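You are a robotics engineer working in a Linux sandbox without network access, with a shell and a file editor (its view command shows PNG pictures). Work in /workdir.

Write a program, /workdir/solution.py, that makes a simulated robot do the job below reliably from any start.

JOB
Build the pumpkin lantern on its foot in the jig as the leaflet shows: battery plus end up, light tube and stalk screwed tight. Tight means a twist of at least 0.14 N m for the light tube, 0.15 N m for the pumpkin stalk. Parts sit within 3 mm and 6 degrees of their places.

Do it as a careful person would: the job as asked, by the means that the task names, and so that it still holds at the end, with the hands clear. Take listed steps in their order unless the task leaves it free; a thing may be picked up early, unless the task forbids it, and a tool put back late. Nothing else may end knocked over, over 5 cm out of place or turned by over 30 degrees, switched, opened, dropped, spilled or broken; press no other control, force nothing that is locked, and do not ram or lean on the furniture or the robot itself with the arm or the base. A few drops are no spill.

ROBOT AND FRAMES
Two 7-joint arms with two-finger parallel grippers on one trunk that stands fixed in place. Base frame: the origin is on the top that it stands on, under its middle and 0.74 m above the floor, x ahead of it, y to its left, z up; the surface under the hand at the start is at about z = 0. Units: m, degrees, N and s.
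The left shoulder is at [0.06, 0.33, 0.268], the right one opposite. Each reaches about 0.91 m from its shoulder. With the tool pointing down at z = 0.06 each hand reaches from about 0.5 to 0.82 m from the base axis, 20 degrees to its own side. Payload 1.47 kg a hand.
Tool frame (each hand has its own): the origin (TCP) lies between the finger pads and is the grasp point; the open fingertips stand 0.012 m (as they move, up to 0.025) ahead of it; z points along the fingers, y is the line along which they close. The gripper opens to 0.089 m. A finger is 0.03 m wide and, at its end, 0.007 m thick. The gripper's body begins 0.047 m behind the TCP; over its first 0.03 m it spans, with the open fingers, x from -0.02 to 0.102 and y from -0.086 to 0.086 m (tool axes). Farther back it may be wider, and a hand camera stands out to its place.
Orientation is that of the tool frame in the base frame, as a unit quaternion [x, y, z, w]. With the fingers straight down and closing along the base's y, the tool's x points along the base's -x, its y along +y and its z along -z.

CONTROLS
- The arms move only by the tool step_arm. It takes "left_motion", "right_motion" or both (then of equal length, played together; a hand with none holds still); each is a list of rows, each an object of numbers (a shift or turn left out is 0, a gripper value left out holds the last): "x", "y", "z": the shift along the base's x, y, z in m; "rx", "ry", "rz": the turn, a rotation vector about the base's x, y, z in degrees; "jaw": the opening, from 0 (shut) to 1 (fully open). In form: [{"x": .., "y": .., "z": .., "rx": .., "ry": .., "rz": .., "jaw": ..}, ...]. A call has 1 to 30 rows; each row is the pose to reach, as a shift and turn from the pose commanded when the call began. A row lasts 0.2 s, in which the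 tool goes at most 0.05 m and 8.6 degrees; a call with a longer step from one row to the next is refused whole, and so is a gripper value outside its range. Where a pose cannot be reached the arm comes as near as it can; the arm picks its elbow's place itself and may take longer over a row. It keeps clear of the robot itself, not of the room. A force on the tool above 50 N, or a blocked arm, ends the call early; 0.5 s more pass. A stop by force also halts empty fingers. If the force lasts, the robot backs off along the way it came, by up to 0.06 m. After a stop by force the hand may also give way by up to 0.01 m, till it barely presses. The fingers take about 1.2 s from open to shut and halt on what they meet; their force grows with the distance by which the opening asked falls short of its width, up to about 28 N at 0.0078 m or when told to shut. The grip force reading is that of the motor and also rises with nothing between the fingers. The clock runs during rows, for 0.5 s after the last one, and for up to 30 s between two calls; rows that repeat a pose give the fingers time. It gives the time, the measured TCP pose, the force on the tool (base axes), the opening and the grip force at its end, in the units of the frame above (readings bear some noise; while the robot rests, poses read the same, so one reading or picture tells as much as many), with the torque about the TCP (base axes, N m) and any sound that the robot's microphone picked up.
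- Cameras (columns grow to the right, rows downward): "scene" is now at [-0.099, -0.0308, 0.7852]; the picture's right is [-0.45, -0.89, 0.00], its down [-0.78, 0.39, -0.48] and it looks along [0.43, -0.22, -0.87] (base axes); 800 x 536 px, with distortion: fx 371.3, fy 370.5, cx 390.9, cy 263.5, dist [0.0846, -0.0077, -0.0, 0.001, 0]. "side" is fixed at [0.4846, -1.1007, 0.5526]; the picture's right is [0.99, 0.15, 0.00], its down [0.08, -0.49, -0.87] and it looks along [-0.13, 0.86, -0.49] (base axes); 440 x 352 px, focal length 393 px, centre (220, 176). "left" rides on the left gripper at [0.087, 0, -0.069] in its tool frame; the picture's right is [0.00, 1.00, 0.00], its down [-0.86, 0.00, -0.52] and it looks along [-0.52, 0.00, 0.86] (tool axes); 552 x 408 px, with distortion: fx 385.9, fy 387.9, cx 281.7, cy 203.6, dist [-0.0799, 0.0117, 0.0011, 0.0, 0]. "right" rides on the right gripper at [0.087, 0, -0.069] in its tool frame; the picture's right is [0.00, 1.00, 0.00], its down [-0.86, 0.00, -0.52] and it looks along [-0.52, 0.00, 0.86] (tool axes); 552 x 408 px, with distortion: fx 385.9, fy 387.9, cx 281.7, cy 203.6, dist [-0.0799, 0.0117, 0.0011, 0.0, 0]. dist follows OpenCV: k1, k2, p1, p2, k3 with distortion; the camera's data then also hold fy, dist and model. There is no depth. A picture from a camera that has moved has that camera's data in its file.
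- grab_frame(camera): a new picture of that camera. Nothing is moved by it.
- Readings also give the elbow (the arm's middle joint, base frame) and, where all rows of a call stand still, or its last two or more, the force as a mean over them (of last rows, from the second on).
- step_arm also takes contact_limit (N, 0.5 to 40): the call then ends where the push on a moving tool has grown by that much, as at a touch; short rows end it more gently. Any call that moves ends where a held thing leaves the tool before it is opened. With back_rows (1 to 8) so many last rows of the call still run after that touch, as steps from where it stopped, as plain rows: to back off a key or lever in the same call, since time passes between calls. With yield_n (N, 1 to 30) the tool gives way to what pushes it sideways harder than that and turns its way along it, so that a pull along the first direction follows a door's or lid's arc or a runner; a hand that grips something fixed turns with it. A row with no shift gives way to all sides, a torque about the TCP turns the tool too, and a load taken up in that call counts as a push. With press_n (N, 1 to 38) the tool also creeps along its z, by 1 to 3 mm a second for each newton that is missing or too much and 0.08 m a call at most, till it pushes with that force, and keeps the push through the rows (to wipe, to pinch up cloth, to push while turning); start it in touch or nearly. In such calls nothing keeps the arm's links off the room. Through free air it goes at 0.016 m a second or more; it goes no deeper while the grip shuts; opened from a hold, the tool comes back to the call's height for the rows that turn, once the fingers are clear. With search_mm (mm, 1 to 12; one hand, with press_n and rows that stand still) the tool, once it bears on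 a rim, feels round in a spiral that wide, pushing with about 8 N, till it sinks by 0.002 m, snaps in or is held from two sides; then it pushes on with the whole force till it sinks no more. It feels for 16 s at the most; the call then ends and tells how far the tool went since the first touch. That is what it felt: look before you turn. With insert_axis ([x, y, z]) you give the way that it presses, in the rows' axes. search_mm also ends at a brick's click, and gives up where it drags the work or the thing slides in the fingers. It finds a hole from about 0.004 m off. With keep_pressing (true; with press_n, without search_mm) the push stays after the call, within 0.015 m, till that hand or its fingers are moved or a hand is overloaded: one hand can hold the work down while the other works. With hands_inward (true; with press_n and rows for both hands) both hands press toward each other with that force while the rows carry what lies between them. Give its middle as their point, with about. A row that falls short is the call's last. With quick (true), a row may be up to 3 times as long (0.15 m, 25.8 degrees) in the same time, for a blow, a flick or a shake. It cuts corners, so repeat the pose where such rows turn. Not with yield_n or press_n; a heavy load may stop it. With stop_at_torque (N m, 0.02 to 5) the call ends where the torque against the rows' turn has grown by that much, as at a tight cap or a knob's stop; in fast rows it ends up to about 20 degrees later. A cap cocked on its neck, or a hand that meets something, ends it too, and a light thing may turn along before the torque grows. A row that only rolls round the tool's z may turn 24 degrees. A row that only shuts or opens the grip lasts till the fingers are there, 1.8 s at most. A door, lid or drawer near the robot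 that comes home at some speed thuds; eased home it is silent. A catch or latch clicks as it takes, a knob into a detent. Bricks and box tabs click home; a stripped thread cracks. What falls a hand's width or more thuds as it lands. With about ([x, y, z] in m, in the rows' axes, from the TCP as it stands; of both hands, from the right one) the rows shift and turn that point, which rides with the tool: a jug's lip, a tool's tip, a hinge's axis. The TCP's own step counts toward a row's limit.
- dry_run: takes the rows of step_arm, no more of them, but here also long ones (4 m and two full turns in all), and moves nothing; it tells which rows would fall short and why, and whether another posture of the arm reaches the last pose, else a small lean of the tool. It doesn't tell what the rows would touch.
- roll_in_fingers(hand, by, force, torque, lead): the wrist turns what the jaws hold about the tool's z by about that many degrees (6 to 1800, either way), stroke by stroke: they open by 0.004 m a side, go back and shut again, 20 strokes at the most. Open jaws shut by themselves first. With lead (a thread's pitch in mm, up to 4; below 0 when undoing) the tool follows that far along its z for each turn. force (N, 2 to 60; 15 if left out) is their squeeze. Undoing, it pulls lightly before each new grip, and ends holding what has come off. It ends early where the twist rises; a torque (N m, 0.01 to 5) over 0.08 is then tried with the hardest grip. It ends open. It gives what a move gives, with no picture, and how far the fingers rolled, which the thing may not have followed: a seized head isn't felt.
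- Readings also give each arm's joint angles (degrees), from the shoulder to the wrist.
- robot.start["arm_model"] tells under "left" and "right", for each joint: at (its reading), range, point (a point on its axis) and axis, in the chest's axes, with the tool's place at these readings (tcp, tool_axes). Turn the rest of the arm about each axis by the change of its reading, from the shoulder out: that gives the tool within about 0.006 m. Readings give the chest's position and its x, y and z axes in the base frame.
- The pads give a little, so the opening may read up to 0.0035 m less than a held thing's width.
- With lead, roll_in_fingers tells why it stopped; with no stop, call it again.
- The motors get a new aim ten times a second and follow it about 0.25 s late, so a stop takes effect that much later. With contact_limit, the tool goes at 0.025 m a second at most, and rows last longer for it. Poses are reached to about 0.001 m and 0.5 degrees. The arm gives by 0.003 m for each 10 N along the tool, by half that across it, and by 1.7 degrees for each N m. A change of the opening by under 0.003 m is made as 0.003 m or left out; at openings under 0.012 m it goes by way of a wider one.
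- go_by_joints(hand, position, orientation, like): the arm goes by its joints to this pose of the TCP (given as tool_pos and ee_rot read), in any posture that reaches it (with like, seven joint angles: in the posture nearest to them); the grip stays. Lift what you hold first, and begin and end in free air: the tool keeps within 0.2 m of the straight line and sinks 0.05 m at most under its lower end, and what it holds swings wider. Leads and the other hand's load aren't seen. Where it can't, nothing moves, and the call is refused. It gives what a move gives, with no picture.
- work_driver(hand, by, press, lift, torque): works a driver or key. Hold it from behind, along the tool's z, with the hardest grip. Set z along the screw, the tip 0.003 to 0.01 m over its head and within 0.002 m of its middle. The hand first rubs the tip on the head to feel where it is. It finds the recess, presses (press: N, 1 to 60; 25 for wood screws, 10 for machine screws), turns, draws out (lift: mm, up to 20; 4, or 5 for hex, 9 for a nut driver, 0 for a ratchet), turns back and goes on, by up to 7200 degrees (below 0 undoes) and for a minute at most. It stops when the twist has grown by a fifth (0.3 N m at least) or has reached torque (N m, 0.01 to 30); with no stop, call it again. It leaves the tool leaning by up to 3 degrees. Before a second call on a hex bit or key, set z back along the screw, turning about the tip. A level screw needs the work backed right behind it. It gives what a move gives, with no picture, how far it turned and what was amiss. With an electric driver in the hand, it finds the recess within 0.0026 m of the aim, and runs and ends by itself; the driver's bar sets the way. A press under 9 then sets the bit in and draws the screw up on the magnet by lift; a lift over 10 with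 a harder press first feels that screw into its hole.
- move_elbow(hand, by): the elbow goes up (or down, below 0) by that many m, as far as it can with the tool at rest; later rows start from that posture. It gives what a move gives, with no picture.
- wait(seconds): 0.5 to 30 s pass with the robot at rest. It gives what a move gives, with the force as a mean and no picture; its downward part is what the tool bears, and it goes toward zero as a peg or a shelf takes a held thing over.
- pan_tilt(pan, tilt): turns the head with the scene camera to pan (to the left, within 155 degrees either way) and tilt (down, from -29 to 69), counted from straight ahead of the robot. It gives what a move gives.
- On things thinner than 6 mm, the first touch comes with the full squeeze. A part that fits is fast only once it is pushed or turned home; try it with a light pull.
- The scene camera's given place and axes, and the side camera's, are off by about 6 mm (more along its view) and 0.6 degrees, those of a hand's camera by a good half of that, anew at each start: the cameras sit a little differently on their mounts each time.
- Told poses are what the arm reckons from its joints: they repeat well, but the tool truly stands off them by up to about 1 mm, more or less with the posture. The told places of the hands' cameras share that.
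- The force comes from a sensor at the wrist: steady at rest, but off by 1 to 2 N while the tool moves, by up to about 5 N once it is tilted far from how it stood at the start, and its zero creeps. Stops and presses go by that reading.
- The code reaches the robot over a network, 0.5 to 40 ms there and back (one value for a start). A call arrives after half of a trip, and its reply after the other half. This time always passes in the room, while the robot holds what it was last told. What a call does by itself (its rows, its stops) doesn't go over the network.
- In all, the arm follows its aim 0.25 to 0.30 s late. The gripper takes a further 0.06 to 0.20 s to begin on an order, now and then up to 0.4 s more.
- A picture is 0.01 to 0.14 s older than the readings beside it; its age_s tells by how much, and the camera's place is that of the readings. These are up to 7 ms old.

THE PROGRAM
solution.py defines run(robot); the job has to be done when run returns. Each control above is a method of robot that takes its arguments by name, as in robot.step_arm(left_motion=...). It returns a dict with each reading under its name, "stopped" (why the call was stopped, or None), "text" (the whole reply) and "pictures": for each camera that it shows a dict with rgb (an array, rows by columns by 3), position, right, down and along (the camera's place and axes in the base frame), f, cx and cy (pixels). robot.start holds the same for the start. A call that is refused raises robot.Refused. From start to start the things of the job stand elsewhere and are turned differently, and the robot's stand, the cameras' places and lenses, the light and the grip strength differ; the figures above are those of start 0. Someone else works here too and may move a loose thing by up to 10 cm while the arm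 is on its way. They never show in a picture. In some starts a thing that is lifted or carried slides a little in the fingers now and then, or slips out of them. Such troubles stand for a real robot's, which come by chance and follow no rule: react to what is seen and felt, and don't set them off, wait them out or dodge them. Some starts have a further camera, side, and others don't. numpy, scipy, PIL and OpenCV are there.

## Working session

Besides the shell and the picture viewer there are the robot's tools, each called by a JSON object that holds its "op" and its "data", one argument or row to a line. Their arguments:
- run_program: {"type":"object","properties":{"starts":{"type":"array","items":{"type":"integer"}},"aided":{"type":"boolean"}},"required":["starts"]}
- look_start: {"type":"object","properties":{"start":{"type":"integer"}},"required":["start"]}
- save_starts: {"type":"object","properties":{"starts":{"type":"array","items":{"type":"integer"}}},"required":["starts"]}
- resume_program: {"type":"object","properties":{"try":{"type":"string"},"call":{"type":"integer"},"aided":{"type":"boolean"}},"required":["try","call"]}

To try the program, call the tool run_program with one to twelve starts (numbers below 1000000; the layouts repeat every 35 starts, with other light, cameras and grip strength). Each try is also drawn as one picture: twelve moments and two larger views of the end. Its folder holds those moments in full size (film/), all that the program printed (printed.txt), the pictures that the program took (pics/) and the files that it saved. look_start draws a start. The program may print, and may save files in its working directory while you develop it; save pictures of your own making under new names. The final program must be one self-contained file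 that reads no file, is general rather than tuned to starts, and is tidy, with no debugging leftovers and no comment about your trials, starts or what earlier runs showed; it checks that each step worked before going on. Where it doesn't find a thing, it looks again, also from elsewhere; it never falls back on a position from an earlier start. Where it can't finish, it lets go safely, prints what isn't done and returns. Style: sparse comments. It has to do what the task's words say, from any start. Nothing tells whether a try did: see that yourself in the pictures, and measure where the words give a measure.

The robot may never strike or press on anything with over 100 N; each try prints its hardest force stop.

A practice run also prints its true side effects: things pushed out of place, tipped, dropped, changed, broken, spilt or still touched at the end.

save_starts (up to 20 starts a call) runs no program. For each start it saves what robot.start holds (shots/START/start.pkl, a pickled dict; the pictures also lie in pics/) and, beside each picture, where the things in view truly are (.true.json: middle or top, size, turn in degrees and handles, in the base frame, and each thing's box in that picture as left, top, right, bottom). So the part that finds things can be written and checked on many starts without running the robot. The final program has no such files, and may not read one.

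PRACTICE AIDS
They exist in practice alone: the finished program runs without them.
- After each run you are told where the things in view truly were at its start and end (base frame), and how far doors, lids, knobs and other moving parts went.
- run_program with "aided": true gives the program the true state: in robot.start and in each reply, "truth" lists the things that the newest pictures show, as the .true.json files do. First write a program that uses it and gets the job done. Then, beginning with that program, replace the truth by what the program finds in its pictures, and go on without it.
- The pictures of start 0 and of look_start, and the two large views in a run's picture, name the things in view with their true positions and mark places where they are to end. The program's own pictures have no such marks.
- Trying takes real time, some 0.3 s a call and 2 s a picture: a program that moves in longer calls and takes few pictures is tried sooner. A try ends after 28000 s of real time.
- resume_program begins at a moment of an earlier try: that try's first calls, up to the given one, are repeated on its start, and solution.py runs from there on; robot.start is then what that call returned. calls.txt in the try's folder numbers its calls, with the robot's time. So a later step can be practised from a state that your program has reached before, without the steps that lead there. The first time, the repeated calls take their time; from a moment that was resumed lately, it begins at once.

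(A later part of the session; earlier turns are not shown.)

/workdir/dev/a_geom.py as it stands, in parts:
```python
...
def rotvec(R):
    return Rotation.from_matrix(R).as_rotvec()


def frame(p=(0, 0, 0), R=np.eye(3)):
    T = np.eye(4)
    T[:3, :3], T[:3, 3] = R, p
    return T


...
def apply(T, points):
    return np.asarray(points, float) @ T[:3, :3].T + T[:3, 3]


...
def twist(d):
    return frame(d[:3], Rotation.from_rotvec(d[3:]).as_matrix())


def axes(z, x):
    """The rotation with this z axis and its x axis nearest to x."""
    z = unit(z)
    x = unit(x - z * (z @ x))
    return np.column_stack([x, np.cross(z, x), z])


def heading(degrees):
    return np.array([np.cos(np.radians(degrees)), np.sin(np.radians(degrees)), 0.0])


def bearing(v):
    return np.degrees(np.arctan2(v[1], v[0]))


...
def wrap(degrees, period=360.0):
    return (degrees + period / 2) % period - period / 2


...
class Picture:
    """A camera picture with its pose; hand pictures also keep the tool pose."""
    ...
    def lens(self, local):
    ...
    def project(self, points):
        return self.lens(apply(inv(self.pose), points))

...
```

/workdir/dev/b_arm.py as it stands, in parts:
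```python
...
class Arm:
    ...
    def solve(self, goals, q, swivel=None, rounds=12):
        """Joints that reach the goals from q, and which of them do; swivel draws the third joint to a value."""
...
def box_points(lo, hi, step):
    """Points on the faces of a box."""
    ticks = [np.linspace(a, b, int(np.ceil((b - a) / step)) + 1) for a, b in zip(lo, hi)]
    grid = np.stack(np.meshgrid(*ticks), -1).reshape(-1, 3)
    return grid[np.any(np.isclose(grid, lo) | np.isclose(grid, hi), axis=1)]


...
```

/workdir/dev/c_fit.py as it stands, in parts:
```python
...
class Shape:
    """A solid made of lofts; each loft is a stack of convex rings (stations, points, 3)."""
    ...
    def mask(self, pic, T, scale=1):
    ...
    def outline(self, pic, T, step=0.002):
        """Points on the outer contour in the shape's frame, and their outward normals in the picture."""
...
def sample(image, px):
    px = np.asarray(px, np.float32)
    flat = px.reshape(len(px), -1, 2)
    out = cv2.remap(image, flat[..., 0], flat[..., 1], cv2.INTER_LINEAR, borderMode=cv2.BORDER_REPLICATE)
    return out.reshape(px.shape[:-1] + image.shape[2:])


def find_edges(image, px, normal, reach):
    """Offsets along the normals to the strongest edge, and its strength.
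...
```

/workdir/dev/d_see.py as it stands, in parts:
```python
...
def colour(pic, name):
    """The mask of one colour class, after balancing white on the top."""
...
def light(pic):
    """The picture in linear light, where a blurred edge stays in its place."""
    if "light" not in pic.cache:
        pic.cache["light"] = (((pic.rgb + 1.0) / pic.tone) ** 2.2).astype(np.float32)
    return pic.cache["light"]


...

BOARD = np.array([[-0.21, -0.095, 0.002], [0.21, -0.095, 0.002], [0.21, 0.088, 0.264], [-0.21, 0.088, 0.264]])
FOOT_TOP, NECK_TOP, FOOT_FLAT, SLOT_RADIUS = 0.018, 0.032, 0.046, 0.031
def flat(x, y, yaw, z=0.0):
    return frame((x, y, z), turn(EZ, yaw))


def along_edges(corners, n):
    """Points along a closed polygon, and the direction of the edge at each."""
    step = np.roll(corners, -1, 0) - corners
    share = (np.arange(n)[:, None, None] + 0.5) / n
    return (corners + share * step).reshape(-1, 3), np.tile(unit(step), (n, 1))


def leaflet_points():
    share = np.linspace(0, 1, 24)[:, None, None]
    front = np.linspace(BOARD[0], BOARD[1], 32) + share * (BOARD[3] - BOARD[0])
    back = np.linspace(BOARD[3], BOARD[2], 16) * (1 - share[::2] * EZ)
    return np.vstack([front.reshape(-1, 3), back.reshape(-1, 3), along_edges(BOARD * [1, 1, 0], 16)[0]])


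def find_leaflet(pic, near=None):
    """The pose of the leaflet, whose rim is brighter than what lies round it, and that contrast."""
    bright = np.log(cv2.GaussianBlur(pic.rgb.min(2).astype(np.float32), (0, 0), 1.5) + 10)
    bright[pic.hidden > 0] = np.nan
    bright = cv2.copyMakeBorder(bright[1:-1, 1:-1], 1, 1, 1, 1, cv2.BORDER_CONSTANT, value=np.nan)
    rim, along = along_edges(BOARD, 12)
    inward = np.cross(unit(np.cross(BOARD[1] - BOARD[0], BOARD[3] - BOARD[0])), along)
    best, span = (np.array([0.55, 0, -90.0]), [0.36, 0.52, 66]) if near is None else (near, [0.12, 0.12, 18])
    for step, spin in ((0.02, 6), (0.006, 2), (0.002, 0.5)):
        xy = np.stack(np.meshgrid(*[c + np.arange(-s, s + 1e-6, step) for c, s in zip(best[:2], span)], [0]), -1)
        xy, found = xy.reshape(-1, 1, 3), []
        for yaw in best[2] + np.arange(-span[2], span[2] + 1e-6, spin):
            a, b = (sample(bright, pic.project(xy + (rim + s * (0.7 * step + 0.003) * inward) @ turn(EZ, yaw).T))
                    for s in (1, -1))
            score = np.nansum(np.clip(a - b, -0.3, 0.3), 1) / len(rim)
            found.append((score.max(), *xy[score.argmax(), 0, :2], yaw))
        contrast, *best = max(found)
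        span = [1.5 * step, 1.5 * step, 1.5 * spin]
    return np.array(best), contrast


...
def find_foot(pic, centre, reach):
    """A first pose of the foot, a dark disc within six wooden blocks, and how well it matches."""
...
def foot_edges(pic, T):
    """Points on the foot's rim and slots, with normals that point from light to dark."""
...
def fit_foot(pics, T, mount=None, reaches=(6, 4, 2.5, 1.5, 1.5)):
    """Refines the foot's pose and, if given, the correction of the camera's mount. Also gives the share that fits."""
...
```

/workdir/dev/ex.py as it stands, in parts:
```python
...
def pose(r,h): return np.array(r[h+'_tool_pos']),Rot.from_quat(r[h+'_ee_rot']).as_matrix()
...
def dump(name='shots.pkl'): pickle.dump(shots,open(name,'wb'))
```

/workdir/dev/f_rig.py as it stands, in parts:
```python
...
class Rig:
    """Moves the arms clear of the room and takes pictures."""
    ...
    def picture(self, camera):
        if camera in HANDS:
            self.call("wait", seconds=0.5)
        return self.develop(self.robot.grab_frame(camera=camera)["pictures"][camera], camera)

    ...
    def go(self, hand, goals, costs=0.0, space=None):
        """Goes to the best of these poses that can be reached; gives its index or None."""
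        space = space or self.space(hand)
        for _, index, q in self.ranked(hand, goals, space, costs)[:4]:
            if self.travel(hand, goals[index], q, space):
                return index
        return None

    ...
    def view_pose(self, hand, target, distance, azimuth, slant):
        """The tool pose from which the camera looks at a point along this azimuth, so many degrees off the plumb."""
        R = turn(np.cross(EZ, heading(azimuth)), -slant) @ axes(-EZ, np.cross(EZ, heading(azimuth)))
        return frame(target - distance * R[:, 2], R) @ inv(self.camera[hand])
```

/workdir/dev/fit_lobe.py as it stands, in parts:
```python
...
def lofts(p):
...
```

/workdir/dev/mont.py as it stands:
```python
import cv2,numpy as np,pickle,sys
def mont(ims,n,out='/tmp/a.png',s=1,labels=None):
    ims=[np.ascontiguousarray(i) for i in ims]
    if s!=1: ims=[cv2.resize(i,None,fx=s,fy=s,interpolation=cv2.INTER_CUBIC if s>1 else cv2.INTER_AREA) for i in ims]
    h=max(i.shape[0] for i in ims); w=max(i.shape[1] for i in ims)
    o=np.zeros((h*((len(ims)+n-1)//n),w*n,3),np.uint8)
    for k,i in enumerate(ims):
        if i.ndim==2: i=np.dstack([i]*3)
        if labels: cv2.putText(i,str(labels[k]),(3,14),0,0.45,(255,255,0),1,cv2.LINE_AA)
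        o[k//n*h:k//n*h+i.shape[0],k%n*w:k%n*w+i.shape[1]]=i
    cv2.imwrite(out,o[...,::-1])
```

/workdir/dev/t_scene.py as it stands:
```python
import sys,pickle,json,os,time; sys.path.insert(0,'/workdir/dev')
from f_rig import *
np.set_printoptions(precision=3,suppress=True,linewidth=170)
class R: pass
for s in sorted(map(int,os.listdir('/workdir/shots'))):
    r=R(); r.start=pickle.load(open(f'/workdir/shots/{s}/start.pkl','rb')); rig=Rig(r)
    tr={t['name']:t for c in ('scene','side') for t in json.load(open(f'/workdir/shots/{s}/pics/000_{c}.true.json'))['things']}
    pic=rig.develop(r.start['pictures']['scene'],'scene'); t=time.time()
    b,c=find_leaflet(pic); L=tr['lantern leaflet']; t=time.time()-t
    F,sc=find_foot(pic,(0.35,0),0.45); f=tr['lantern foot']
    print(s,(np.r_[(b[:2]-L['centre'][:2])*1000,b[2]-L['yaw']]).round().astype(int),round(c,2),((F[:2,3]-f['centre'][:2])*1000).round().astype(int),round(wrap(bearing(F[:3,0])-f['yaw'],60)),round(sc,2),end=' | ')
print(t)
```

View /tmp/a.png

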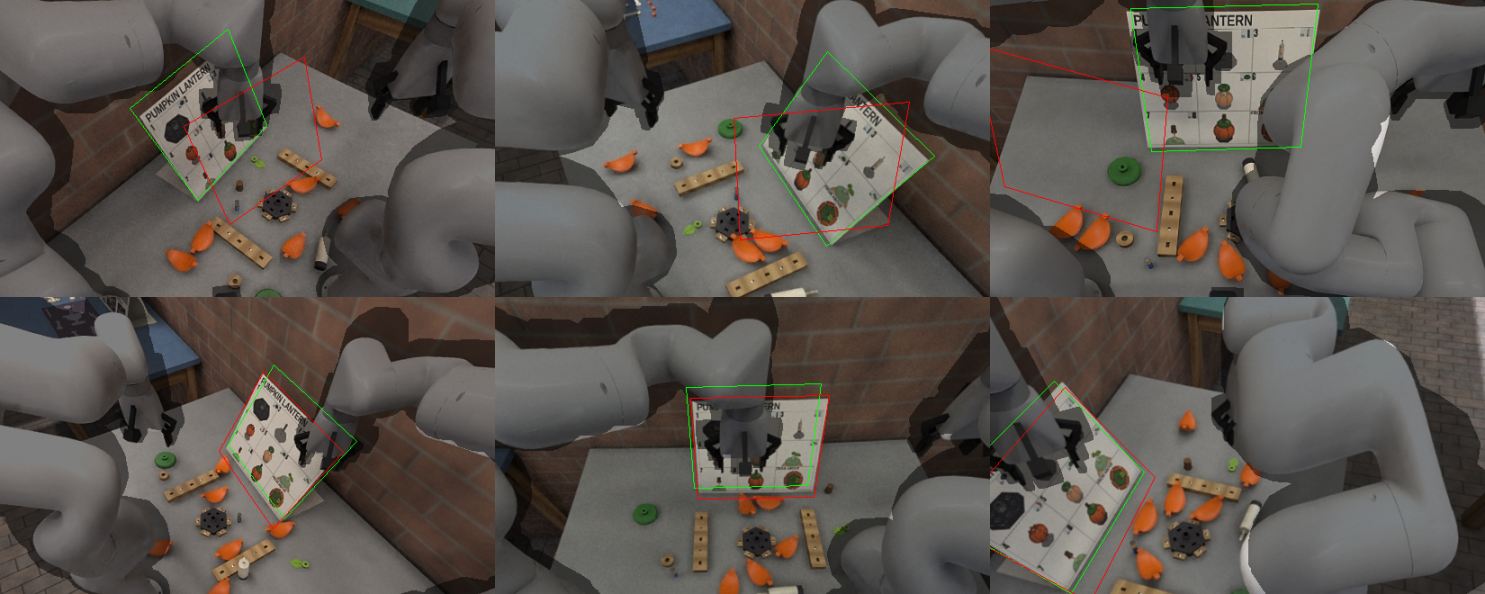

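```bash
cd /workdir; python3 - <<'E'
s=open('dev/d_see.py').read()
s=s.replace("[0.21, 0.088, 0.264], [-0.21, 0.088, 0.264]]","[0.21, 0.056, 0.264], [-0.21, 0.056, 0.264]]").replace("[[-0.21, -0.095, 0.002], [0.21, -0.095, 0.002]","[[-0.21, -0.096, 0.002], [0.21, -0.096, 0.002]")
s=s.replace("""    back = np.linspace(BOARD[3], BOARD[2], 16) * (1 - share[::2] * EZ)
    return np.vstack([front.reshape(-1, 3), back.reshape(-1, 3), along_edges(BOARD * [1, 1, 0], 16)[0]])""",
"""    back = np.linspace(BOARD[3], BOARD[2], 16) + share[::2] * [0, 0.04, -0.264]
    return np.vstack([front.reshape(-1, 3), back.reshape(-1, 3), box_points([-0.21, -0.096, 0], [0.21, 0.096, 0], 0.02)])""")
s=s.replace("""    bright = np.log(cv2.GaussianBlur(pic.rgb.min(2).astype(np.float32), (0, 0), 1.5) + 10)
""","""    bright = np.log(cv2.GaussianBlur((pic.rgb / pic.tone).min(2).astype(np.float32), (0, 0), 1.2) + 0.05)
""")
s=s.replace("score = np.nansum(np.clip(a - b, -0.3, 0.3), 1) / len(rim)","score = np.nansum(np.clip(a - np.maximum(b, 0.05), -0.1, 0.25), 1) / len(rim)")
open('dev/d_see.py','w').write(s)
s=open('dev/t_scene.py').read()
s=s[:s.index("    print(s,")]+"""    e=(b[:2]-L['centre'][:2]-(F[:2,3]-f['centre'][:2])*(sc>0.2))*1000
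    print(s,np.r_[e,b[2]-L['yaw']].round().astype(int),round(c,2),end=' | ')
"""
open('dev/t_scene.py','w').write(s)
E
python3 dev/t_scene.py
cat > dev/devkit.py <<'E'
import pickle,time,json
import numpy as np
np.set_printoptions(precision=2,suppress=True,linewidth=170)
def keep(pic):
    d=dict(pic.__dict__); d['cache']={}; return d
def restore(Picture,d):
    p=Picture.__new__(Picture); p.__dict__.update(d); p.cache={}; return p
E
cat > solution.py <<'E'
import sys; sys.path.insert(0,'/workdir/dev')
from f_rig import *
from devkit import *
def run(robot):
    t0=time.time()
    rig=Rig(robot); rig.floor=0.075
    tr=robot.start['truth']; L=[t for t in tr if t['name']=='lantern leaflet'][0]
    T=flat(*L['centre'][:2],L['yaw']); rig.solids['leaflet']=apply(T,leaflet_points()); n=-T[:3,1]; rig.walls.append((n,n@T[:3,3]-0.1))
    out=[]
    rig.go('left',[frame((0.25,0.42,0.35),axes(-EZ,-EX))])
    def views(h,tag,c,V):
        for d,az,sl in V:
            i=rig.go(h,[rig.view_pose(h,np.array(c),d,az,sl)])
            if i is None: print('skip',tag,d,az,sl); continue
            out.append((tag,keep(rig.picture(h))))
    views('right','foot',(0.33,-0.1,0.02),[(0.2,0,10),(0.2,90,30),(0.3,-90,20),(0.2,180,20),(0.2,0,45),(0.35,45,10),(0.2,135,45),(0.2,-45,30),(0.26,60,55)])
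    views('right','lobe',(0.136,-0.127,0.02),[(0.2,180,10),(0.3,140,20),(0.2,140,50),(0.2,200,45),(0.25,230,60),(0.25,160,68),(0.2,90,30),(0.35,180,30),(0.19,230,10)])
    views('right','tube',(0.573,-0.462,0.016),[(0.2,0,10),(0.3,70,20),(0.2,70,50),(0.2,-20,50),(0.25,-20,65),(0.2,-110,20),(0.25,20,60)])
    views('right','leaf',(0.379,-0.43,0.004),[(0.2,0,10),(0.2,90,30),(0.2,-90,30),(0.2,0,50),(0.19,180,10)])
    views('right','stalk',(0.463,-0.127,0.016),[(0.2,0,10),(0.2,90,30),(0.2,60,55),(0.2,0,50),(0.22,40,68)])
    rig.go('right',[frame((0.25,-0.42,0.35),axes(-EZ,-EX))])
    views('left','foot',(0.33,-0.1,0.02),[(0.2,0,10),(0.2,-90,30),(0.3,90,20),(0.2,180,20),(0.2,0,45),(0.35,-45,10),(0.2,-135,45),(0.2,45,30),(0.26,-60,55)])
    views('left','lobe',(0.436,0.193,0.02),[(0.2,0,10),(0.3,-44,20),(0.2,-44,50),(0.2,46,45),(0.25,46,60),(0.25,-44,68),(0.2,136,30),(0.35,0,30),(0.22,0,65),(0.22,-90,65)])
    views('left','crown',(0.478,0.306,0.012),[(0.2,0,10),(0.2,90,30),(0.2,-90,40),(0.2,0,50),(0.25,0,68)])
    views('left','battery',(0.286,0.168,0.025),[(0.2,0,10),(0.2,90,30),(0.2,-90,40),(0.2,0,50),(0.25,-45,65),(0.2,180,30)])
    pickle.dump(out,open('shots.pkl','wb')); print(time.time()-t0)
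E
```

```text
0 [8 0 0] 0.12 | 1 [12  6  2] 0.14 | 2 [ 6 -1  1] 0.18 | 3 [ 6 -1  0] 0.13 | 4 [8 0 0] 0.18 | 5 [ 8 -4  0] 0.1 | 6 [ 7 -1  0] 0.11 | 7 [ 3  2 -2] 0.12 | 8 [14  1  1] 0.17 | 9 [11 -5 -1] 0.13 | 10 [9 2 0] 0.12 | 11 [ 9 -3  0] 0.12 | 12 [-9 10 -2] 0.11 | 13 [ 4 -1  1] 0.16 | 14 [ 9  0 -1] 0.11 | 15 [ 8 -2 -1] 0.14 | 16 [6 2 0] 0.1 | 17 [ 6 -6  0] 0.15 | 18 [10  8  1] 0.13 | 19 [8 2 0] 0.12 | 20 [6 4 0] 0.13 | 21 [4 0 1] 0.13 | 22 [ 7 -1  0] 0.16 | 23 [7 6 0] 0.13 | 24 [ 5 -5  0] 0.15 | 25 [11  5  1] 0.14 | 26 [8 3 0] 0.2 | 27 [3 2 0] 0.18 | 28 [8 1 0] 0.13 | 29 [ 8 -3  2] 0.16 | 30 [ 4 -2  0] 0.15 | 31 [ 5 -6  0] 0.13 | 32 [ 7 -1  0] 0.13 | 33 [9 1 0] 0.16 | 34 [ 8  3 -1] 0.1 | 35 [6 4 0] 0.12 | 71 [10 -2  0] 0.1 | 107 [5 1 0] 0.18 | 143 [ 8 -3  0] 0.19 | 179 [ 4 -3  0] 0.1 | 215 [ 6 -2  0] 0.15 | 251 [ 7 -3  0] 0.1 | 287 [3 2 0] 0.17 | 323 [8 1 0] 0.18 | 359 [ 9 -1  0] 0.13 | 395 [7 6 0] 0.16 | 431 [15 13  0] 0.11 | 467 [5 4 0] 0.17 | 503 [6 3 2] 0.18 | 539 [7 2 0] 0.1 | 575 [ 8 -2 -1] 0.16 | 611 [6 0 1] 0.15 | 647 [ 2 -2  0] 0.14 | 683 [6 2 0] 0.2 | 719 [ 4 -8  0] 0.07 | 
```

{"op": "run_program", "data": {
  "starts": [13],
  "aided": true
}}

```text
start 13: the program ran to its end; ended at 328 s after 206 calls; force stops 0; side effects: none; picture: runs/009_start13/film.png
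truly, at the start (base frame, m): battery middle [0.286, 0.168, 0.025], turned 159.0 degrees; pumpkin lobe middle [0.136, -0.127, 0.019], turned -130.0 degrees; pumpkin lobe middle [0.436, 0.193, 0.019], turned -134.0 degrees; pumpkin lobe middle [0.265, 0.336, 0.019], turned -125.0 degrees; pumpkin lobe middle [0.222, -0.355, 0.019], turned -55.0 degrees; pumpkin lobe middle [0.368, -0.21, 0.019], turned 52.0 degrees; pumpkin lobe middle [0.305, -0.348, 0.019], turned 141.0 degrees; pumpkin crown middle [0.478, 0.306, 0.012], turned -16.0 degrees; pumpkin leaf middle [0.379, -0.43, 0.004], turned 178.0 degrees; light tube middle [0.573, -0.462, 0.016], turned -21.0 degrees; pumpkin stalk middle [0.463, -0.127, 0.016], turned 99.0 degrees; lantern leaflet middle [0.631, -0.03, 0.133], turned -93.0 degrees; lantern foot middle [0.33, -0.1, 0.016], turned -90.0 degrees
truly, at the end (base frame, m): battery middle [0.286, 0.168, 0.025], turned 159.0 degrees; pumpkin lobe middle [0.136, -0.127, 0.019], turned -130.0 degrees; pumpkin lobe middle [0.436, 0.193, 0.019], turned -134.0 degrees; pumpkin lobe middle [0.265, 0.336, 0.019], turned -125.0 degrees; pumpkin lobe middle [0.222, -0.355, 0.019], turned -55.0 degrees; pumpkin lobe middle [0.368, -0.21, 0.019], turned 52.0 degrees; pumpkin lobe middle [0.305, -0.348, 0.019], turned 141.0 degrees; pumpkin crown middle [0.478, 0.306, 0.012], turned -16.0 degrees; pumpkin leaf middle [0.379, -0.43, 0.004], turned 178.0 degrees; light tube middle [0.573, -0.462, 0.016], turned -21.0 degrees; pumpkin stalk middle [0.463, -0.127, 0.016], turned 99.0 degrees; lantern foot middle [0.33, -0.1, 0.016], turned -90.0 degrees; lantern leaflet middle [0.631, -0.03, 0.133], turned -93.0 degrees
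DBG posture [  22.    4.   10.  130.   12.   65. -154.] [  32.    4.    0.  130.   12.   65. -155.]
DBG posture [ 24.  -7.   3. 145.  18.  48.  60.] [ 27.  -7.   0. 145.  18.  48.  59.]
skip foot 0.26 60 55
DBG posture [ 94. -51.   2. 176. -23.  59. 107.] [ 97. -51.  -2. 176. -26.  60. 110.]
DBG posture [ 57.   3.   3. 130.   5.  75.   7.] [ 60.   3.   0. 130.   5.  75.   7.]
DBG posture [ 64. -53.   6. 175.   5.  59. 154.] [ 66. -53.   3. 175.   2.  59. 157.]
skip lobe 0.19 230 10
skip tube 0.2 0 10
DBG posture [-19.  -3.  -8. 145.  52.  26.  89.] [-27.  -3.   0. 145.  52.  26.  88.]
DBG posture [ 33.   2. -68.  84.  31.  39. 114.] [ 37.   3. -73.  83.  32.  39. 114.]
DBG posture [  7. -32. -43. 174. -37.  15.  -1.] [  9. -33. -46. 173. -40.  16.   1.]
DBG posture [ 16.   4.  10. 131.  -2.  45. 117.] [ 25.   4.   0. 131.  -1.  45. 116.]
DBG posture [ 14.  -7.   6. 153.  48.  22.  98.] [ 20.  -7.   0. 153.  46.  21.  99.]
DBG posture [  46.   26.    4.   99.   16.   69. -138.] [  49.   26.    0.   99.   17.   69. -139.]
DBG posture [ 54.   6.   4. 114.   7.  51. -36.] [ 58.   6.  -0. 114.   8.  51. -37.]
DBG posture [ 64.  12.  -3. 123. -14.  41.  72.] [ 61.  11.   0. 123. -15.  41.  72.]
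DBG posture [ 46.  14.   3. 120.  19.  46.  80.] [ 48.  14.   0. 120.  19.  47.  80.]
DBG posture [ 56.  15.   3. 117.   1.  48. -76.] [ 59.  15.   0. 117.   1.  48. -77.]
DBG posture [ 34.  -7.  -3. 147. -22.  40. -86.] [ 31.  -7.   0. 147. -22.  39. -86.]
skip lobe 0.25 -44 68
DBG posture [ 32.  -2. -11. 139.  -0.  42. -23.] [ 21.  -2.   0. 139.   1.  43. -24.]
DBG posture [ 63. -36. -41. 172. -90.  34. -80.] [ 66. -38. -44. 172. -91.  36. -80.]
DBG posture [  1.   0. -10. 142.  44.  53.  50.] [ -8.   0.  -0. 142.  44.  53.  49.]
DBG posture [ 60.   4. -92.  84.  34.  84. 114.] [ 63.   2. -94.  85.  31.  82. 115.]
DBG posture [ 10.   0.  -5. 137.   2.  42. -86.] [  5.   0.  -0. 137.   2.  42. -86.]
DBG posture [  6.   2. -10. 137.  14.  44.  75.] [ -5.   1.  -0. 137.  13.  43.  76.]
DBG posture [   2.  -26.  -12.  168. -142.   -1.  -48.] [   2.  -25.  -10.  167. -145.   -1.  -43.]
DBG posture [  68.  -13.  -41.  144.    2.   64. -152.] [  72.  -14.  -45.  144.    0.   64. -150.]
skip battery 0.25 -45 65
217.76507091522217
```

```bash
cd /workdir; head -24 runs/009_start13/calls.txt | tr '\n' ';'; cat > dev/t_cal.py <<'E'
import sys; sys.path.insert(0,'/workdir/dev')
from f_rig import *
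from devkit import *
from mont import *
D=[(t,restore(Picture,d)) for t,d in pickle.load(open('/workdir/runs/009_start13/shots.pkl','rb'))]
def calib(h,sel=None,v=True):
    pics=[p for t,p in D if t=='foot' and p.hand==h]
    if sel: pics=[pics[i] for i in sel]
    for p in pics: p.pose=p.told
    F,sc=find_foot(pics[0],(0.33,-0.1),0.04)
    F,M,q=fit_foot(pics,F,np.eye(4),(12,10,8,6,4,2.5,1.5,1.5))
    if v: print(h,sel,'foot',F[:3,3]*1000,wrap(bearing(F[:3,0]),60).round(2),'mount',M[:3,3]*1000,np.degrees(rotvec(M[:3,:3])),q.round(2))
    return pics,F,M
if __name__=='__main__':
  ims=[]
  for h in HANDS:
    for sel in ([0,1,2,3],[0,4,6,7],[0,1,3,4,7],None): pics,F,M=calib(h,sel)
    for p in pics:
        F1,_,q=fit_foot([p],F,None,(2.5,1.5,1.5)); print('   ',(F1[:3,3]-F[:3,3])*1000,q.round(2),p.tone,end='')
    print()
  for p in [pics[i] for i in (0,1,4)]:
    pts,px,n=foot_edges(p,F); c=p.project(F[:3,3][None]+[0,0,.018])[0].astype(int)-110
    im=cv2.resize((255*(p.rgb/255.)**0.6).astype(np.uint8)[c[1]:c[1]+220,c[0]:c[0]+220],None,fx=2.3,fy=2.3,interpolation=cv2.INTER_CUBIC)
    for q in (px-c+.5)*2.3-.5: cv2.circle(im,tuple(np.round(q).astype(int)),1,(0,255,255),-1)
    ims.append(im)
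  mont(ims,3)
E
python3 dev/t_cal.py
```

```text
1 6.5 s go_by_joints;2 13.2 s go_by_joints;3 14.2 s wait;4 14.3 s grab_frame;5 20.6 s go_by_joints;6 21.6 s wait;7 21.7 s grab_frame;8 26.1 s go_by_joints;9 27.1 s wait;10 27.2 s grab_frame;11 30.1 s go_by_joints;12 31.1 s wait;13 31.2 s grab_frame;14 35.3 s go_by_joints;15 36.3 s wait;16 36.3 s grab_frame;17 38.6 s go_by_joints;18 40.1 s go_by_joints;19 41.1 s wait;20 41.1 s grab_frame;21 43.0 s go_by_joints;22 45.0 s go_by_joints;23 47.8 s go_by_joints;24 48.9 s wait;left [0, 1, 2, 3] foot [ 330.5  -101.63    0.02] 29.9 mount [-4.55 -3.41 -5.31] [ 0.15  0.07 -0.16] 0.96
left [0, 4, 6, 7] foot [ 330.45 -101.84    0.  ] 29.62 mount [-3.48 -3.62 -5.33] [ 0.1  -0.2   0.06] 0.94
left [0, 1, 3, 4, 7] foot [ 330.51 -101.73   -0.06] 29.62 mount [-3.28 -3.77 -5.14] [ 0.05 -0.24  0.08] 0.95
left None foot [ 330.49 -101.79    0.1 ] 29.82 mount [-4.11 -2.99 -5.55] [ 0.26 -0.02 -0.07] 0.95
    [ 0.    0.26 -0.09] 0.89 [143.23 136.5  126.98]    [ 0.27  0.07 -0.1 ] 0.99 [127.35 121.5  113.02]    [ 0.11  0.02 -0.11] 0.96 [146.9  140.   130.23]    [-0.14  0.07 -0.07] 1.0 [136.48 130.   120.76]    [ 0.04 -0.13 -0.19] 0.99 [122.89 117.   108.52]    [ 0.07  0.1  -0.11] 0.89 [137.56 131.   121.54]    [-0.11 -0.17 -0.08] 0.96 [143.83 137.   127.14]    [ 0.09 -0.1  -0.12] 0.98 [137.56 131.   121.57]    [ 0.12 -0.69 -0.06] 0.99 [152.3  145.   134.56]
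right [0, 1, 2, 3] foot [ 331.33 -100.07   -0.03] -29.81 mount [-0.78  2.33 -6.85] [-0.48 -0.15  0.07] 0.96
right [0, 4, 6, 7] foot [ 331.41 -100.03   -0.11] -29.61 mount [-1.4   3.06 -6.83] [-0.32  0.   -0.09] 0.94
right [0, 1, 3, 4, 7] foot [331.31 -99.99  -0.13] -29.61 mount [-1.38  3.01 -6.84] [-0.3  0.  -0.1] 0.96
right None foot [ 331.32 -100.01   -0.19] -29.85 mount [-0.57  2.47 -6.64] [-0.44 -0.22  0.08] 0.96
    [ 0.03 -0.09  0.12] 0.89 [117.56 113.   104.17]    [ 0.1  -0.12  0.18] 0.98 [130.08 125.   115.11]    [-0.11  0.06  0.18] 1.0 [118.07 114.   104.72]    [-0.03 -0.04  0.16] 1.0 [123.47 119.   109.44]    [-0.09  0.23  0.16] 0.99 [114.96 111.   101.97]    [-0.15  0.03  0.19] 0.94 [131.77 127.   116.79]    [ 0.27 -0.26  0.14] 0.94 [121.27 117.   108.  ]    [-0.15  0.12  0.17] 0.98 [116.04 112.   103.14]
```

View /tmp/a.png

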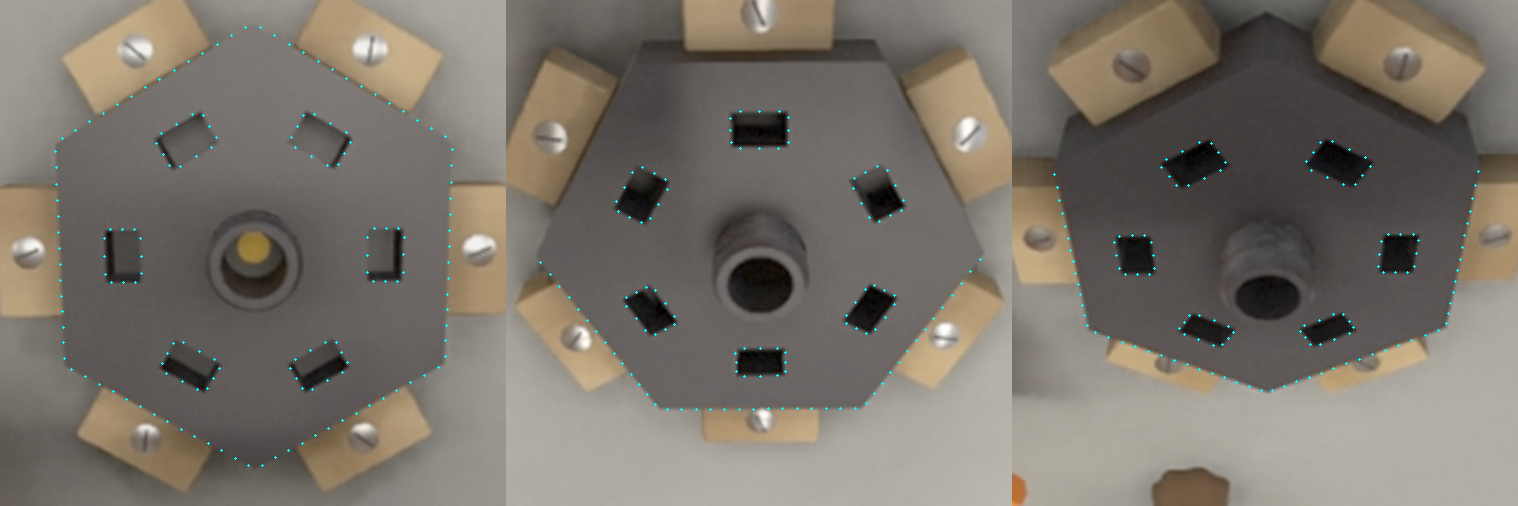

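```bash
cd /workdir; cat > dev/t_dim.py <<'E'
import sys; sys.path.insert(0,'/workdir/dev')
from t_cal import *
import d_see
# free the foot's dimensions
for h in HANDS:
    pics,F,M=calib(h,None,False)
    dims=np.zeros(4)
    seen=[]
    for pic in pics:
        pts,px,n=foot_edges(pic,F); o,s=find_edges(light(pic)[...,1]**0.7,px,n,1.5); k=s>0.012
        seen.append((pic,pts[k],n[k],(px+o[:,None]*n)[k]))
    def deform(p,d):
        a=np.radians(np.round(np.degrees(np.arctan2(p[:,1],p[:,0]))/60)*60); u=np.c_[np.cos(a),np.sin(a),0*a]; v=np.cross(EZ,u)
        r=(p*u).sum(1); t=(p*v).sum(1); hexa=r>0.04
        return p+u*np.where(hexa,d[0],d[1]+d[2]*(r-0.031)/0.0043)[:,None]+v*np.where(hexa,0,d[3]*t/0.0063)[:,None]
    def res(x): return np.concatenate([((pic.lens(apply(inv(pic.pose@twist(x[6:12]))@F@twist(x[:6]),deform(p,x[12:])))-at)*n).sum(1) for pic,p,n,at in seen])
    x,r,H=solve(res,np.r_[[.02]*3,.003,.003,.1,[.01]*3,[.01]*3,[.003]*4],np.zeros(16),0.35,8)
    print(h,'dz',x[2]*1000,'mount',(M@twist(x[6:12]))[:3,3]*1000,'dims',x[12:]*1000,np.median(abs(r)),np.sqrt(np.diag(np.linalg.inv(H)))[[2,8,12,13]]*1000)
E
python3 dev/t_dim.py
cat > dev/fit_parts.py <<'E'
import sys; sys.path.insert(0,'/workdir/dev')
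from t_cal import *
MO={}; OFF={}
for h in HANDS:
    pics,F,M=calib(h,None,False); MO[h]=M; OFF[h]=F[:3,3]-[0.33,-0.1,0]
for t,p in D: p.pose=p.told@MO[p.hand]
def fit(groups,lofts,P,sig,feat,reaches=(10,8,6,4,3,2,2,2,2,2),thr=0.02):
    P=np.array(P,float); P0=P.copy(); Ts=[g[1] for g in groups]; ng=len(groups)
    for it,reach in enumerate(reaches):
        sh=Shape(lofts(P)); obs=[]
        for gi,(pics,_,_) in enumerate(groups):
            for pic in pics:
                pts,n=sh.outline(pic,Ts[gi]); px=pic.project(apply(Ts[gi],pts))
                o,st=find_edges(feat(pic),px,n,reach); k=(st>thr)&(sample(pic.hidden,px)==0)
                obs.append((gi,pic,sh.edges[sh.used[0][k]],sh.used[1][k],n[k],(px+o[:,None]*n)[k]))
        def res(x):
            V=np.vstack([l.reshape(-1,3) for l in lofts(P+x[6*ng:]*1000)])
            return np.concatenate([((pic.project(apply(Ts[gi]@twist(x[6*gi:6*gi+6]),V[e[:,0]]*(1-s)+V[e[:,1]]*s))-m)*n).sum(1) for gi,pic,e,s,n,m in obs])
        x,r,H=solve(res,np.r_[np.concatenate([g[2] for g in groups]),np.array(sig)/1000*(0.01 if it<2 else 1)],np.r_[np.zeros(6*ng),(P-P0)/1000],max(0.4,reach/3))
        Ts=[T@twist(x[6*i:6*i+6]) for i,T in enumerate(Ts)]; P=P+x[6*ng:]*1000
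    print(len(r),'median',np.median(abs(r)).round(3),'P',P)
    return P,Ts,Shape(lofts(P))
def draw(sh,pic,T,w=130,h=90,s=2.0):
    pts,n=sh.outline(pic,T,0.001); px=pic.project(apply(T,pts)); c=np.maximum((px.min(0)/2+px.max(0)/2).astype(int)-[w,h],0)
    im=cv2.resize((255*(pic.rgb/255.)**0.7).astype(np.uint8)[c[1]:c[1]+2*h,c[0]:c[0]+2*w],None,fx=s,fy=s,interpolation=cv2.INTER_CUBIC)
    for q in (px-c+.5)*s-.5: cv2.circle(im,tuple(np.round(q).astype(int)),0,(0,255,255))
    return im
def lathe(profile,n=32):
    a=np.linspace(0,2*np.pi,n,endpoint=False)
    return np.array([np.c_[r*np.cos(a),r*np.sin(a),np.full(n,z)] for z,r in profile])/1000
get=lambda tag,h=None:[p for t,p in D if t==tag and h in (None,p.hand)]
free=[.01]*3+[.2]*3; up=[.01,.01,3e-4,1e-3,1e-3,1e-4]
gam=lambda pic:light(pic)**0.6
if __name__=='__main__':
    K=np.array([0,0.35,0.62,0.84,1.0])
    def lobe(p):
        u=np.linspace(-1,1,25); u=0.5*u+0.5*np.sin(u*np.pi/2); KK=np.r_[-K[:0:-1],K]
        xc,ao,ai,w=[CubicSpline(KK,np.r_[p[1+5*i:6+5*i][:0:-1],p[1+5*i:6+5*i]])(u)[:,None] for i in range(4)]
        ph=np.linspace(0,2*np.pi,32,endpoint=False); c,s=np.cos(ph),np.sin(ph)
        x=xc+np.where(c>0,ao,ai)*c; body=np.stack([x,w*s,np.broadcast_to(p[0]*u[:,None],x.shape)],-1)
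        l,t,ww,c0,c1=p[21:26]
        ring=lambda z,i:[[a*(t/2-i),b*(ww/2-i),z] for a,b in ((1,-1),(1,1),(-1,1),(-1,-1))]
        top=np.array([ring(p[0],0),ring(p[0]+l-c1,0),ring(p[0]+l,c0)])
        return [body/1000,top/1000,top[::-1]*[1,1,-1]/1000]
    P=[43, 26,23,17,9,0.5, 8,7.5,7,6,5, 8,8,8,7,5, 30,28,23,18,11.5, 13,8,12,1.4,2]
    G=[]
    for h,c,yaw in (('right',(0.136,-0.127,0.019),-130),('left',(0.436,0.193,0.019),-134)):
        best=None
        for sg in (1,-1):
            R=axes(heading(yaw)*np.cos(.19)+sg*EZ*np.sin(.19),-EZ); T=frame(np.array(c)+OFF[h]-R@[0.0145,0,0],R)
            sc=sum((Shape(lobe(np.array(P))).mask(p,T)*(2*colour(p,'orange')-1)).sum() for p in get('lobe',h))
            if best is None or sc>best[0]: best=(sc,T)
        G.append((get('lobe',h),best[1],free))
    def chroma(pic):
        f=light(pic); return (f[...,0]-1.3*f[...,1])/(f.sum(2)+0.25)*2
    def mix(pic):
        f=light(pic)**0.6; return np.dstack([f,chroma(pic)*1.5])
    for feat in (chroma,light,gam,mix):
        PP,Ts,sh=fit(G,lobe,P,[3]+[4]*20+[2,1,1,.5,.7],feat); V=sh.vertices
        print((V.max(0)-V.min(0))*1000,[(apply(T,(V.min(0)+V.max(0))/2)*1000).round(1) for T in Ts],[apply(T,V)[:,2].min()*1000 for T in Ts])
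    L=get('lobe','left'); mont([draw(sh,L[i],Ts[1]) for i in (0,2,3,4,7,8)],3)
E
python3 dev/fit_parts.py
```

```text
left dz 0.11337906769184444 mount [-4.05 -2.87 -5.12] dims [-0.07 -0.08 -0.2  -0.1 ] 0.20818224865801288 [0.12 0.89 0.19 0.13]
right dz -0.33823783634292093 mount [-0.56  2.24 -5.96] dims [-0.06 -0.06 -0.16 -0.06] 0.12658599232891574 [0.13 0.92 0.2  0.13]
2603 median 0.293 P [42.7  26.11 23.43 18.91 11.91  1.41  3.75  7.61  6.31  5.96  4.17 10.94  9.01  9.04  6.91  6.65 30.05 28.1  24.04 18.85 11.58 13.21  7.99 12.15  1.56  2.15]
[ 36.49  60.09 111.82] [array([ 137.3, -126.2,   19.9]), array([437.2, 192.6,  20.4])] [np.float64(-0.552428633843062), np.float64(-0.02561920615921226)]
2518 median 0.287 P [42.57 25.   22.51 18.03 10.59  0.5   3.99  9.29  7.84  8.82  5.38  9.96  8.37  8.54  5.81  6.22 29.63 27.71 23.72 18.4  11.45 13.4   8.14 12.03  1.85  2.42]
[ 37.62  59.26 111.94] [array([ 137.1, -126.3,   19.4]), array([437. , 192.2,  20. ])] [np.float64(-1.5932984991406454), np.float64(-1.0182605239691598)]
2603 median 0.271 P [42.52 25.24 22.81 18.28 11.3   0.71  3.11  9.19  7.88  8.27  5.45  9.91  8.49  8.61  6.21  6.13 29.74 27.81 23.79 18.69 11.42 13.49  8.13 12.06  1.71  2.35]
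[ 37.45  59.48 112.01] [array([ 137.3, -126.3,   19.4]), array([437. , 192.4,  19.9])] [np.float64(-1.5075416156896808), np.float64(-1.035701225256945)]
2606 median 0.274 P [42.62 25.79 23.15 18.54 11.61  1.14  4.06  8.67  7.54  7.62  4.69 10.58  8.77  8.7   6.54  6.45 29.96 28.   23.93 18.81 11.55 13.33  8.09 12.11  1.54  2.16]
[ 37.29  59.92 111.88] [array([ 137.3, -126.2,   19.5]), array([437.1, 192.5,  20. ])] [np.float64(-1.3525515291223922), np.float64(-0.8356781282795809)]
```

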